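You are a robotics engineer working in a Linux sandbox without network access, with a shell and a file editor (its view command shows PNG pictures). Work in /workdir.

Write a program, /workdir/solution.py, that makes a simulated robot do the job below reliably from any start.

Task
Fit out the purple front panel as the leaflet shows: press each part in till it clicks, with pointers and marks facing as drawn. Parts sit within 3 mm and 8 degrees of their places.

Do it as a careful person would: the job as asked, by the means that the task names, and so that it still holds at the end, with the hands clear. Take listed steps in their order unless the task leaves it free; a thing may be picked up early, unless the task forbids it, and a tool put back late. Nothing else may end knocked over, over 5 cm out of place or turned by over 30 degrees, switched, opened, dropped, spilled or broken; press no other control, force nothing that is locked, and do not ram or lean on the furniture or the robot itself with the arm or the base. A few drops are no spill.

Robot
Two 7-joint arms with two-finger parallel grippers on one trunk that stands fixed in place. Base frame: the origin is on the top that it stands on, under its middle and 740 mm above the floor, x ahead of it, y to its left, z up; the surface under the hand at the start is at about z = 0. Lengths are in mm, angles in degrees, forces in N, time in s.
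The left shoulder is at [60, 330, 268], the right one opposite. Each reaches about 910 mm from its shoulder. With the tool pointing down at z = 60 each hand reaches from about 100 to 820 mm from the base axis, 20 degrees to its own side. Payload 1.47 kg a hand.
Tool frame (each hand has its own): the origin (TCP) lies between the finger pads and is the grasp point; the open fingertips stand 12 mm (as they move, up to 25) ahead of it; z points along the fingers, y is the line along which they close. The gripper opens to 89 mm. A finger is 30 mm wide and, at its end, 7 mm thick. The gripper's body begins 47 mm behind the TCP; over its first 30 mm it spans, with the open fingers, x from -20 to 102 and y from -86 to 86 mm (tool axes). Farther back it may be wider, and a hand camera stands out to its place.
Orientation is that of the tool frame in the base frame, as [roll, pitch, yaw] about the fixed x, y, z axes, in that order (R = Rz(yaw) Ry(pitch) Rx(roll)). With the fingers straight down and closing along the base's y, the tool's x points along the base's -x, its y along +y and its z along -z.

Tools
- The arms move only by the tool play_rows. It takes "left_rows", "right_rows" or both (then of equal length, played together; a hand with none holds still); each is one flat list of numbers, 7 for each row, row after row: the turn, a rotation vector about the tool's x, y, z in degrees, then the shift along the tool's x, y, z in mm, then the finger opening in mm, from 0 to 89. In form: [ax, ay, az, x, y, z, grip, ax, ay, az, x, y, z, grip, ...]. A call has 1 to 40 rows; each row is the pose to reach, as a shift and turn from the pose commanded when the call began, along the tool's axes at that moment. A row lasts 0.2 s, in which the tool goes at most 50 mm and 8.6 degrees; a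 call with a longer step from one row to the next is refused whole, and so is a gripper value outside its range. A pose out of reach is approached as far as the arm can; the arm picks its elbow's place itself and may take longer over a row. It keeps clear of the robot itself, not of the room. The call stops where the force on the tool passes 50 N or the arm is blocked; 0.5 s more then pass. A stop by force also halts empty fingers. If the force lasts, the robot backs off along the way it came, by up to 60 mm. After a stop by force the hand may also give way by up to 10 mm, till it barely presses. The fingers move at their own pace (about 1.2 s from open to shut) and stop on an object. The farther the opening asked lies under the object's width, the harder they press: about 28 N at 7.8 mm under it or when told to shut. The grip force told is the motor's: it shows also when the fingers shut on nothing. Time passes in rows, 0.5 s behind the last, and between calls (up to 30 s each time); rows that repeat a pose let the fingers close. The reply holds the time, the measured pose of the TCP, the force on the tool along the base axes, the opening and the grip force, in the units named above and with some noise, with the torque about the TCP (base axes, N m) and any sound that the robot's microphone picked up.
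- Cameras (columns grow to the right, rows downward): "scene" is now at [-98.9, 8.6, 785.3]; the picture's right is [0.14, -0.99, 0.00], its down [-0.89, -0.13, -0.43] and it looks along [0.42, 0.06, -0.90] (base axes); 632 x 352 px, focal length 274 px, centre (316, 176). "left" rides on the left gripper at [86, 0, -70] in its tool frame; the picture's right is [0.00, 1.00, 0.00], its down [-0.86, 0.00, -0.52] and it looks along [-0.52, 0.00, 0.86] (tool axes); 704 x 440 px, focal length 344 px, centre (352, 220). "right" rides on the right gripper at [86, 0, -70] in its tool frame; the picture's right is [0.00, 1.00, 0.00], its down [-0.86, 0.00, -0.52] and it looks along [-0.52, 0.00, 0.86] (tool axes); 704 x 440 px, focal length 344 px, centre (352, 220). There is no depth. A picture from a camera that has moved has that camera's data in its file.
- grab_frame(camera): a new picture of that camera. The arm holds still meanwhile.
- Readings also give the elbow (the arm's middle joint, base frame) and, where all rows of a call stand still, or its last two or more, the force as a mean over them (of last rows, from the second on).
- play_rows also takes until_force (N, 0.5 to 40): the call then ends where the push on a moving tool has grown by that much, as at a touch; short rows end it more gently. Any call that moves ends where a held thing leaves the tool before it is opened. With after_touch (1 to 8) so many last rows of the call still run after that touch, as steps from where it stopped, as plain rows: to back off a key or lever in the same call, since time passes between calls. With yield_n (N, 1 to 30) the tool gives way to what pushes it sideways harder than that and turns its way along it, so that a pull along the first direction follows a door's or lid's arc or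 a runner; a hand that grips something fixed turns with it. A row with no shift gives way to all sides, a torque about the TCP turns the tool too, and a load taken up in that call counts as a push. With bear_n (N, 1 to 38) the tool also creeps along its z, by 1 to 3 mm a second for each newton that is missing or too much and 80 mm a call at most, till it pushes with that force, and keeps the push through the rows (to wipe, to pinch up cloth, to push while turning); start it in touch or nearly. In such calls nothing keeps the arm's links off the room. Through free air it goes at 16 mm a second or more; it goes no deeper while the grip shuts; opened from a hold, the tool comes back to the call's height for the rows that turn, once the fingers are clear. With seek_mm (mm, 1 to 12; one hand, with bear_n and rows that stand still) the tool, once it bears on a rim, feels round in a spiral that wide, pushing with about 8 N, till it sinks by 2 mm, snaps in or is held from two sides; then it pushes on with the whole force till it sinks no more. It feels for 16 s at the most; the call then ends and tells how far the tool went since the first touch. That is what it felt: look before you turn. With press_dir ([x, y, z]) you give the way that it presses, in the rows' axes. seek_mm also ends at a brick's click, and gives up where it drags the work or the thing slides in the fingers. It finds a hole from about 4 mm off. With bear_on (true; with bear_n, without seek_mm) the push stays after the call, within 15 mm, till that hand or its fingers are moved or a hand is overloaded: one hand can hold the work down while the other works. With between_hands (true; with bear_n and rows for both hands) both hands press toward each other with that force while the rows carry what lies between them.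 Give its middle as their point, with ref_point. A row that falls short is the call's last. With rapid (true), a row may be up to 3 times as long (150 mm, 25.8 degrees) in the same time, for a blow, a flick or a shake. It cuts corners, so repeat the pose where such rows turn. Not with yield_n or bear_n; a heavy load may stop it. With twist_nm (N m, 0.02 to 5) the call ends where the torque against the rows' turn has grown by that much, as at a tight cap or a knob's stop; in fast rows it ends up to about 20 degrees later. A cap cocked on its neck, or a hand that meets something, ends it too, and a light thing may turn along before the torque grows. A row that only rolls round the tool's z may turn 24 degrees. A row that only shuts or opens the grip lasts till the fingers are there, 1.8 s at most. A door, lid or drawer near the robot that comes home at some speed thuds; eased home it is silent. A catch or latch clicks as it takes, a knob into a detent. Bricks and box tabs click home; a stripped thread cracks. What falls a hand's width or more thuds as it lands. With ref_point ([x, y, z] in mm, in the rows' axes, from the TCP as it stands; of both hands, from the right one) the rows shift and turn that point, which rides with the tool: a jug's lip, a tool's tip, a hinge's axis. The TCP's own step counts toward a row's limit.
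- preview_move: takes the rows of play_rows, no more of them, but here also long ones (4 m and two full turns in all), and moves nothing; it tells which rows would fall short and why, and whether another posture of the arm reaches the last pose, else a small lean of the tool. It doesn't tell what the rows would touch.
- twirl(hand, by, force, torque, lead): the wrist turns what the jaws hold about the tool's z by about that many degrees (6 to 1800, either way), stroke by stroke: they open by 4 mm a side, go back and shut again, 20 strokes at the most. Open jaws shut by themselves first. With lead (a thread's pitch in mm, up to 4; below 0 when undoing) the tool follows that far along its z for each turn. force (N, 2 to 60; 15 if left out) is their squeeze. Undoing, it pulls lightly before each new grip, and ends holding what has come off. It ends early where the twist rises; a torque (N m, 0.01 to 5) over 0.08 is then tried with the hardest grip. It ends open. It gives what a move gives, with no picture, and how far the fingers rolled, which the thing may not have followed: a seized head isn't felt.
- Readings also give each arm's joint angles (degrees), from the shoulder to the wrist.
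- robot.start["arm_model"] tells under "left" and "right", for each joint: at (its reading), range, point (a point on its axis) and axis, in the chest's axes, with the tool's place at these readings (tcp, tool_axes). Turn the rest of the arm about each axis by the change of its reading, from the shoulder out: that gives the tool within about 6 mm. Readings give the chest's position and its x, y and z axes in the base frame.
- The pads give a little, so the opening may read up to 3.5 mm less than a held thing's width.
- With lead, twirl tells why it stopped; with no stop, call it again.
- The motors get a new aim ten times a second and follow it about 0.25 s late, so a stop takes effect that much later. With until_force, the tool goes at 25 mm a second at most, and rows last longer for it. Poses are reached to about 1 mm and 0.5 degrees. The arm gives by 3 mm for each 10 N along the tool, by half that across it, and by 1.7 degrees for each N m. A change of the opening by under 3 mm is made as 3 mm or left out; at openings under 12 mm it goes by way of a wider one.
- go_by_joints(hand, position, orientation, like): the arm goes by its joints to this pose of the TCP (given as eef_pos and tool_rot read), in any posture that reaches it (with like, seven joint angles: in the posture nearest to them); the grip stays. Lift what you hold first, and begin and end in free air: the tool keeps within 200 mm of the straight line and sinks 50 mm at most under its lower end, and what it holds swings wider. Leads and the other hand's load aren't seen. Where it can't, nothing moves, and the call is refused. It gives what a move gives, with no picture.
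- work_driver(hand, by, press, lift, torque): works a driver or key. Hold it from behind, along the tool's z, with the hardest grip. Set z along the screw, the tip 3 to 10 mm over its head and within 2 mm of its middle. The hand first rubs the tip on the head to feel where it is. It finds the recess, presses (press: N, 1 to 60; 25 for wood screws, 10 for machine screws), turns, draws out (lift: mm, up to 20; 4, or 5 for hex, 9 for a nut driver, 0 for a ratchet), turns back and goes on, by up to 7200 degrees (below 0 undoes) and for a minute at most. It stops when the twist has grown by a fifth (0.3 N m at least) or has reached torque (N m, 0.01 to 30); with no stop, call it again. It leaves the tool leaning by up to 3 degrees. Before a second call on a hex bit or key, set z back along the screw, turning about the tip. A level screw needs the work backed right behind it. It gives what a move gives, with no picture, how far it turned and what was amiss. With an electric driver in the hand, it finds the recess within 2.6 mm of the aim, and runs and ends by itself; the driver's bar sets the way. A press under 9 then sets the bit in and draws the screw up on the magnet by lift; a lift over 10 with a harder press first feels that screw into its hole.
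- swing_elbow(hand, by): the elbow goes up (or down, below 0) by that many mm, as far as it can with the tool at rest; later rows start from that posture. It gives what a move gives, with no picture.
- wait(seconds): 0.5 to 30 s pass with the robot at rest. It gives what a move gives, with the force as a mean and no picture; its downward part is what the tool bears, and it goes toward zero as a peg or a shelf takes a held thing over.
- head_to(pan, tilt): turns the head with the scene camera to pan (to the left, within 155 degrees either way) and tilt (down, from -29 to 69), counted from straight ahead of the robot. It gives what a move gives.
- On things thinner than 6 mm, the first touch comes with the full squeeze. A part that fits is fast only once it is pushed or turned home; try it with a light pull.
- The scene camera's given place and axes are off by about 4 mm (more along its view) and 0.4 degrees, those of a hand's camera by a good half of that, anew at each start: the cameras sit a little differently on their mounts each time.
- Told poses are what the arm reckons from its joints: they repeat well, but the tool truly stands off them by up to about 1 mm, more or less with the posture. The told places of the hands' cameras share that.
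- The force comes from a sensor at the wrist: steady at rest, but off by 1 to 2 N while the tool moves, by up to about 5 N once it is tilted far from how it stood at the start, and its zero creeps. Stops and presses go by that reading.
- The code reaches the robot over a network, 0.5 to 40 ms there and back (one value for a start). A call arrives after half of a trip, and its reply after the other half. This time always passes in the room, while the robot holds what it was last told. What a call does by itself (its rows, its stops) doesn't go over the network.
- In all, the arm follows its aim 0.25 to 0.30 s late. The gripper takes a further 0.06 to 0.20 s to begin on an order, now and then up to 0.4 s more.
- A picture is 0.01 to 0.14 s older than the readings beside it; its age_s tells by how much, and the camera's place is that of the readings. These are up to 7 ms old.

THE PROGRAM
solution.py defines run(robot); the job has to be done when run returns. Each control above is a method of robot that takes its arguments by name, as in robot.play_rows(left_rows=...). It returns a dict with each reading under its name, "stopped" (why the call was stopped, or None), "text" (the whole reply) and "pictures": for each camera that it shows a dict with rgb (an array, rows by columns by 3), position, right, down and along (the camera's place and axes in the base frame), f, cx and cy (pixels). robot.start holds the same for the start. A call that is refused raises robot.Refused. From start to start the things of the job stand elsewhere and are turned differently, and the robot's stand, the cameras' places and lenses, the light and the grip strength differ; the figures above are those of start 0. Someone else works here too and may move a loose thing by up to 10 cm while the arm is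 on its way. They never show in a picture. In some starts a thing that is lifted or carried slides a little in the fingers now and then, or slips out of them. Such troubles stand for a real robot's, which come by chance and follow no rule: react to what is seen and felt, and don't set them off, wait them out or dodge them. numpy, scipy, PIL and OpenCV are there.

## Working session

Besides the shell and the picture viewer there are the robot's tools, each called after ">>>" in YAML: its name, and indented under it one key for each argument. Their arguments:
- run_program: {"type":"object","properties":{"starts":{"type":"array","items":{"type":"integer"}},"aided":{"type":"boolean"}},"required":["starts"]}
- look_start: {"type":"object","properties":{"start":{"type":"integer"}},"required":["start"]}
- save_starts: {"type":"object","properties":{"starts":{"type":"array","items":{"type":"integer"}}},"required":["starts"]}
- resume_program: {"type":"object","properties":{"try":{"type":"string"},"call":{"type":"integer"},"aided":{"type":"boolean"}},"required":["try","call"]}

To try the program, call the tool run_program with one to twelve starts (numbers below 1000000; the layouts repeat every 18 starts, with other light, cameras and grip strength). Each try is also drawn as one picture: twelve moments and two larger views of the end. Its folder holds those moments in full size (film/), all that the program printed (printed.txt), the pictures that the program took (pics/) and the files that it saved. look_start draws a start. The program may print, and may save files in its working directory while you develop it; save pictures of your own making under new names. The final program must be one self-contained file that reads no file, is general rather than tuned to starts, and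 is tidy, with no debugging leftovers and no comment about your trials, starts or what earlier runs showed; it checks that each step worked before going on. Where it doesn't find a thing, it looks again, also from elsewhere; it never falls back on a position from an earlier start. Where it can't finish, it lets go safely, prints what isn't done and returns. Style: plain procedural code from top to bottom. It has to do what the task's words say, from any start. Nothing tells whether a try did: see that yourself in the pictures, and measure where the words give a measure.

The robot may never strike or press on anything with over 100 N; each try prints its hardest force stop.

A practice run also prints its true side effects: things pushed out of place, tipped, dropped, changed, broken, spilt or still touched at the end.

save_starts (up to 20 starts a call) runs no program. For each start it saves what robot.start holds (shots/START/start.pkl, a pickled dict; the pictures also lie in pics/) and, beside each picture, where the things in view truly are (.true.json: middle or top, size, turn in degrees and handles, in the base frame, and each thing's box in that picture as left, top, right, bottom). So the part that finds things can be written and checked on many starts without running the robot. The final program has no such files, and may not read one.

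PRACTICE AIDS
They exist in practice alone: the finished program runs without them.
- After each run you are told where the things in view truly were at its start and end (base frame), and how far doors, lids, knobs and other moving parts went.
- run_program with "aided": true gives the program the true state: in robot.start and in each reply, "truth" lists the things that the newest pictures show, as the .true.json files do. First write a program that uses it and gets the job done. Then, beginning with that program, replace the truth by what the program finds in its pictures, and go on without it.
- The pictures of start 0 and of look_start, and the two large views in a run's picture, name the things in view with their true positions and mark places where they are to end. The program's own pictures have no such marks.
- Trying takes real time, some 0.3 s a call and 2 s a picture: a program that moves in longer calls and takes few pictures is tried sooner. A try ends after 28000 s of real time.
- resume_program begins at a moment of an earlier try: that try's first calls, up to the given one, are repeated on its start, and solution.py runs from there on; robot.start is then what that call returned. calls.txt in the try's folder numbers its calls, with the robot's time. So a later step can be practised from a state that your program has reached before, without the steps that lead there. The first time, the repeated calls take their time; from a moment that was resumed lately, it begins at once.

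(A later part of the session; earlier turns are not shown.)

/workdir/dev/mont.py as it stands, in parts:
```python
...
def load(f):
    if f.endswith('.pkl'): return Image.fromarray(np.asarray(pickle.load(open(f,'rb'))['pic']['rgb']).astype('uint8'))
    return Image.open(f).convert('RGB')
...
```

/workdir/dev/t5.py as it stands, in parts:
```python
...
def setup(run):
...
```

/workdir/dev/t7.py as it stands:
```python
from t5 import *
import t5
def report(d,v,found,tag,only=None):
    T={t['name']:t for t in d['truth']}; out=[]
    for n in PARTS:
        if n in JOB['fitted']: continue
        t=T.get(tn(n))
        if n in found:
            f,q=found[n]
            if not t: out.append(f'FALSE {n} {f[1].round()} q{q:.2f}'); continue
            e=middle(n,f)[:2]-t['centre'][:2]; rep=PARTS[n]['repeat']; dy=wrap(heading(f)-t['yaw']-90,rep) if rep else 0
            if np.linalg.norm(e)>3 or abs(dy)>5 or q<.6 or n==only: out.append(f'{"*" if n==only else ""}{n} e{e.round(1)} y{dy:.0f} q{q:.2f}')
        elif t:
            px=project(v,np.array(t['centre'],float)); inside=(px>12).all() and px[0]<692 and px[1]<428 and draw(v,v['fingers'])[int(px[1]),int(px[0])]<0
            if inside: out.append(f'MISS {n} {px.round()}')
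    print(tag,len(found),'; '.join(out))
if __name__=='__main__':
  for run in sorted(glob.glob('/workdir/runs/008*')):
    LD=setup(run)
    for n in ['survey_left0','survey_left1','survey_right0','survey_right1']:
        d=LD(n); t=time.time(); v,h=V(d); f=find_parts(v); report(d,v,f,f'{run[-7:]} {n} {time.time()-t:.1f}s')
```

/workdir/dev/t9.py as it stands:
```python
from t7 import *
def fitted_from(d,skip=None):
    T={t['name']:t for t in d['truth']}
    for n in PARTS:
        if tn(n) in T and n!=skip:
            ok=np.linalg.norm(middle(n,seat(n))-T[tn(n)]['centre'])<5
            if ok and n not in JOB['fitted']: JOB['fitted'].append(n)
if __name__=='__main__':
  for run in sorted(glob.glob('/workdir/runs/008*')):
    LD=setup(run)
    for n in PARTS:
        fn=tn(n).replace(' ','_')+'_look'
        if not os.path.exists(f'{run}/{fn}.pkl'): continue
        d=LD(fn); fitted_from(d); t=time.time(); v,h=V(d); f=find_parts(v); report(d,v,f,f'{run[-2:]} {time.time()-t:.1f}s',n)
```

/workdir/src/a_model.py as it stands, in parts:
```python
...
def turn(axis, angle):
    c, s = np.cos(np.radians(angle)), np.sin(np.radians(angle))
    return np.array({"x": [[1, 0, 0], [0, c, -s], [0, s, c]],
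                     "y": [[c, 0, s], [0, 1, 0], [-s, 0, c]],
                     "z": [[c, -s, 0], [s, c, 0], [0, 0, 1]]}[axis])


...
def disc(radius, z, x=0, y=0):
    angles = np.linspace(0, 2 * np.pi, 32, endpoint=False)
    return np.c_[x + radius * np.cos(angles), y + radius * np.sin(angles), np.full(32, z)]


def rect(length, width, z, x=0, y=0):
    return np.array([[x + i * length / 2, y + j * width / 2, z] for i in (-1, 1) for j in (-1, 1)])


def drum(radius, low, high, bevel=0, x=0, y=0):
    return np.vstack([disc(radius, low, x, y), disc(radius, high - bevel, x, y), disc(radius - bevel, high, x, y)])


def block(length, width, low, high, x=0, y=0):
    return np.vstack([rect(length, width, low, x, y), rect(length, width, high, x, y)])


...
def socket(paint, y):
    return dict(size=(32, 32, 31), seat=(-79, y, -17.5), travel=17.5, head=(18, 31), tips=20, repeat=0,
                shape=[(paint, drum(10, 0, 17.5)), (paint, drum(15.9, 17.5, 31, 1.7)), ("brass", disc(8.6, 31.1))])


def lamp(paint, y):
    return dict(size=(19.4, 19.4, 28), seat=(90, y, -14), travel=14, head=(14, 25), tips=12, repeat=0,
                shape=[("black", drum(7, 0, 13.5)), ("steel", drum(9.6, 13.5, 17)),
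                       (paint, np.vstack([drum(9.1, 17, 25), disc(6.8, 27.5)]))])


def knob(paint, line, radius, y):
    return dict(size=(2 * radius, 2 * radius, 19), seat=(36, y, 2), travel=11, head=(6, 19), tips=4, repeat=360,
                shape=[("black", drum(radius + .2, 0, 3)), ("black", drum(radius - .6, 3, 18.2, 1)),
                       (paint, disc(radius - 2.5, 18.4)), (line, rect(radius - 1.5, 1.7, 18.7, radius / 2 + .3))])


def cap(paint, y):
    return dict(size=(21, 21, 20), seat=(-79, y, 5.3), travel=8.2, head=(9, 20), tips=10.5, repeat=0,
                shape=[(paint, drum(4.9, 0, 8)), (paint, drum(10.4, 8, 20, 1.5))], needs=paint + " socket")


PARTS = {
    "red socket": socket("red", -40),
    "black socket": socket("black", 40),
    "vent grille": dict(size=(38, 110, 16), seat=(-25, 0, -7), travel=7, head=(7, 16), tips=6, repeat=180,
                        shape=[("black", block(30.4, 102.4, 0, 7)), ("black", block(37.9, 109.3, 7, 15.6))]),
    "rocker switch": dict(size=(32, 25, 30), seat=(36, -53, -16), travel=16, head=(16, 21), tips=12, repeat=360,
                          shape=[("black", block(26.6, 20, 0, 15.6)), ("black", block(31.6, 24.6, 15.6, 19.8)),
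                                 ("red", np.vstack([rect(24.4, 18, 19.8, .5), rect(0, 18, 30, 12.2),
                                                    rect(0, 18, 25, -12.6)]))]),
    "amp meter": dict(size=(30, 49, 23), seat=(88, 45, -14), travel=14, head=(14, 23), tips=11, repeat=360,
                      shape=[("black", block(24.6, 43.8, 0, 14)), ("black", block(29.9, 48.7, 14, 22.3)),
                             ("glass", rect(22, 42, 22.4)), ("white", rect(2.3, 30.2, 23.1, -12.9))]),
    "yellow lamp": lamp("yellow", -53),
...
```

```bash
cd /workdir; python3 - <<'E'
p='src/a_model.py'; s=open(p).read()
def R(a,b):
    global s
    assert a in s,a
    s=s.replace(a,b)
R('(paint, drum(10, 0, 17.5)), (paint, drum(15.9, 17.5, 31, 1.7)), ("brass", disc(8.6, 31.1))','(paint, drum(10.3, 0, 17)), (paint, drum(15.8, 17, 30.9, 1.9)), ("brass", disc(8.6, 31.4))')
R('head=(14, 25), tips=12','head=(13, 25), tips=16')
R('("black", drum(7, 0, 13.5)), ("steel", drum(9.6, 13.5, 17))','("black", drum(7, 0, 13)), ("steel", drum(9.7, 13, 16.6))')
R('drum(9.1, 17, 25), disc(6.8, 27.5)','drum(9.2, 16.6, 24.4), disc(6.6, 27.2)')
R('drum(radius + .2, 0, 3)','drum(radius + .3, 0, 3)')
R('rect(radius - 1.5, 1.7, 18.7, radius / 2 + .3)','rect(radius - 1.6, 1.8, 18.8, radius / 2 + .3)')
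R('seat=(36, y, 2), travel=11','seat=(36, y, 1.6), travel=11.4')
R('seat=(-79, y, 5.3), travel=8.2, head=(9, 20), tips=10.5','seat=(-79, y, 5), travel=8.8, head=(8, 20), tips=10.5')
R('(paint, drum(4.9, 0, 8)), (paint, drum(10.4, 8, 20, 1.5))','(paint, drum(4.8, 0, 7.7)), (paint, drum(10.3, 7.7, 20.1, 1.4))')
R('head=(7, 16), tips=6','head=(7, 16), tips=5')
R('("black", block(30.4, 102.4, 0, 7)), ("black", block(37.9, 109.3, 7, 15.6))','("black", block(30.8, 102.8, 0, 6.4)), ("black", block(37.7, 108.8, 6.4, 15.7))')
R('seat=(36, -53, -16), travel=16, head=(16, 21), tips=12','seat=(36, -53, -16), travel=16, head=(16, 19), tips=10')
R('("black", block(26.6, 20, 0, 15.6)), ("black", block(31.6, 24.6, 15.6, 19.8))','("black", block(27.2, 20.6, 0, 15.7)), ("black", block(31.9, 25, 15.7, 18.8))')
R('''rect(24.4, 18, 19.8, .5), rect(0, 18, 30, 12.2),
                                                    rect(0, 18, 25, -12.6)''','''rect(24.9, 19.3, 18.8), rect(0, 19.3, 28.6, 12.7),
                                                    rect(0, 19.3, 23, -12.8)''')
R('head=(14, 23), tips=11','head=(14, 22), tips=10')
R('("black", block(24.6, 43.8, 0, 14)), ("black", block(29.9, 48.7, 14, 22.3))','("black", block(24.9, 44.6, 0, 14)), ("black", block(29.7, 48.9, 14, 21.7))')
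R('("glass", rect(22, 42, 22.4)), ("white", rect(2.3, 30.2, 23.1, -12.9))','("glass", rect(22, 42, 21.8)), ("white", rect(2.4, 30.5, 22.5, -13.1))')
open(p,'w').write(s)
p='src/b_vision.py'; s=open(p).read()
R('colours([-13.4, -12.9, -12.4], range(-12, 13, 2), 23)','colours([-13.6, -13.1, -12.6], range(-12, 13, 2), 22.5)')
R('np.arange(-2, 2.1, .3), 29.5)','np.arange(-2, 2.1, .3), 28)')
open(p,'w').write(s)
E
cd dev; cat > t15.py <<'E'
from t9 import *
for s in range(18):
    T={}
    for c in ('scene','left','right'): T.update({t['name']:t for t in json.load(open(f'/workdir/shots/{s}/pics/000_{c}.true.json'))['things']})
    P=np.array([T[tn(n)]['centre'][:2] for n in PARTS if tn(n) in T])-T['front panel']['centre'][:2]
    O=np.array([t['centre'][:2] for k,t in T.items() if k not in [tn(n) for n in PARTS]+['leaflet','front panel']]+[[0,9999]])-T['front panel']['centre'][:2]
    print(s,T['front panel']['centre'][:2],len(P),P.min(0),P.max(0),O[:,1].min(),end=' | ')
print()
for run in sorted(glob.glob('/workdir/runs/008*')):
    LD=setup(run); n='rocker switch'; out=[]
    d=LD('rocker_switch_look'); fitted_from(d); v0,h=V(d); f=find_parts(v0)[n][0]
    v,h=V(LD('rocker_switch_shut'))
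    for vv,held in ((v0,False),(v,True)):
        for a in (0,180):
            g,q=fit_part([vv],n,(f[0]@turn('z',a),f[1]),[2,2,.05,.05,.05,2],held=held,reaches=(7,4,3,2,2)); out.append('q%.2f m%2d'%(q,mark_strength(vv,n,g)))
    print(out)
E
python3 t15.py; grep -h -A8 "^\(small\|large\) knob" /workdir/runs/008*/printed.txt | grep -v jump | grep "held\|^   \[" | grep -v seek | tr '\n' ' ' | cut -c1-1500
```

```text
0 [345.0, 5.0] 11 [-261. -291.] [135. 261.] 9994.0 | 1 [345.0, 5.0] 11 [-221. -360.] [158. 367.] 9994.0 | 2 [245.0, -95.0] 10 [-151. -242.] [147. 341.] 10094.0 | 3 [345.0, -95.0] 10 [-237. -302.] [171. 285.] 10094.0 | 4 [345.0, 105.0] 10 [-164. -255.] [146. 218.] 540.0 | 5 [295.0, -45.0] 11 [-264. -348.] [ 60. 327.] 10044.0 | 6 [345.0, 5.0] 11 [-220. -330.] [101. 362.] 9994.0 | 7 [345.0, 5.0] 10 [-265. -322.] [114. 245.] 9994.0 | 8 [245.0, 5.0] 11 [-228. -292.] [147. 328.] 9994.0 | 9 [345.0, 5.0] 11 [-168. -267.] [203. 344.] 9994.0 | 10 [345.0, 5.0] 11 [-195. -306.] [151. 254.] 9994.0 | 11 [345.0, 5.0] 11 [-228. -237.] [112. 348.] 545.0 | 12 [345.0, 5.0] 11 [-250. -333.] [ 98. 352.] 9994.0 | 13 [345.0, 5.0] 11 [-172. -338.] [116. 286.] 540.0 | 14 [345.0, -145.0] 9 [-243. -204.] [131. 308.] 10144.0 | 15 [345.0, 5.0] 11 [-206. -342.] [109. 354.] 9994.0 | 16 [345.0, 5.0] 11 [-227. -291.] [152. 342.] 9994.0 | 17 [295.0, 55.0] 11 [-142. -322.] [108. 262.] 9944.0 | 
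['q0.87 m 6', 'q0.76 m 7', 'q0.93 m37', 'q0.66 m 8']
['q0.87 m 3', 'q0.73 m 2', 'q0.91 m 5', 'q0.66 m 1']
['q0.87 m 4', 'q0.63 m 4', 'q0.81 m72', 'q0.58 m 4']
['q0.86 m81', 'q0.71 m 3', 'q0.93 m48', 'q0.68 m 5']
['q0.97 m 2', 'q0.83 m 1', 'q0.84 m 2', 'q0.60 m 3']
['q0.92 m 1', 'q0.80 m 1', 'q0.86 m35', 'q0.59 m 2']
   held [-0.1 -0.4 -0.4] -90.0 1    [381.0, -1.0, 49.0] -90.0 0 [40.0, 59.0]    held [0.2 0.7 0.1] -90.0 0    [381.0, 52.0, 50.0] -91.0 0 [40.0, 59.0]    held [ 0.2 -0.2 -0. ] -90.0 1    [381.0, -1.0, 50.0] -90.0 0 [40.0, 59.0]    held [ 1.2 -0.2 -1.1] -90.0 0    [381.0, 52.0, 50.0] -90.0 0 [40.0, 59.0]    held [ 0.6 -0.2 -0.2] -91.0 0    [381.0, -1.0, 50.0] -91.0 0 [40.0, 59.0]    held [ 0.1  0.4 -0.6] -90.0 1    [381.0, 52.0, 50.0] -90.0 0 [40.0, 59.0]    held [-1.3 -0.4  0.6] -90.0 1    [381.0, -1.0, 50.0] -90.0 0 [40.0, 59.0]    held [-0.5 -0.2 -1.1] -90.0 0    [381.0, 52.0, 50.0] -90.0 0 [40.0, 59.0]    held [-0.6 -0.3  0.3] -90.0 0    [380.0, 99.0, 50.0] -90.0 0 [40.0, 59.0]    held [-0.8 -0.6  0.3] -99.0 0    [381.0, 152.0, 50.0] -99.0 0 [40.0, 59.0]    held [0.2 0.7 0.6] -90.0 1    [380.0, 98.0, 50.0] -90.0 0 [40.0, 59.0]    held [0.6 0.5 0.5] -90.0 0    [381.0, 151.0, 50.0] -90.0 0 [40.0, 59.0] 
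```

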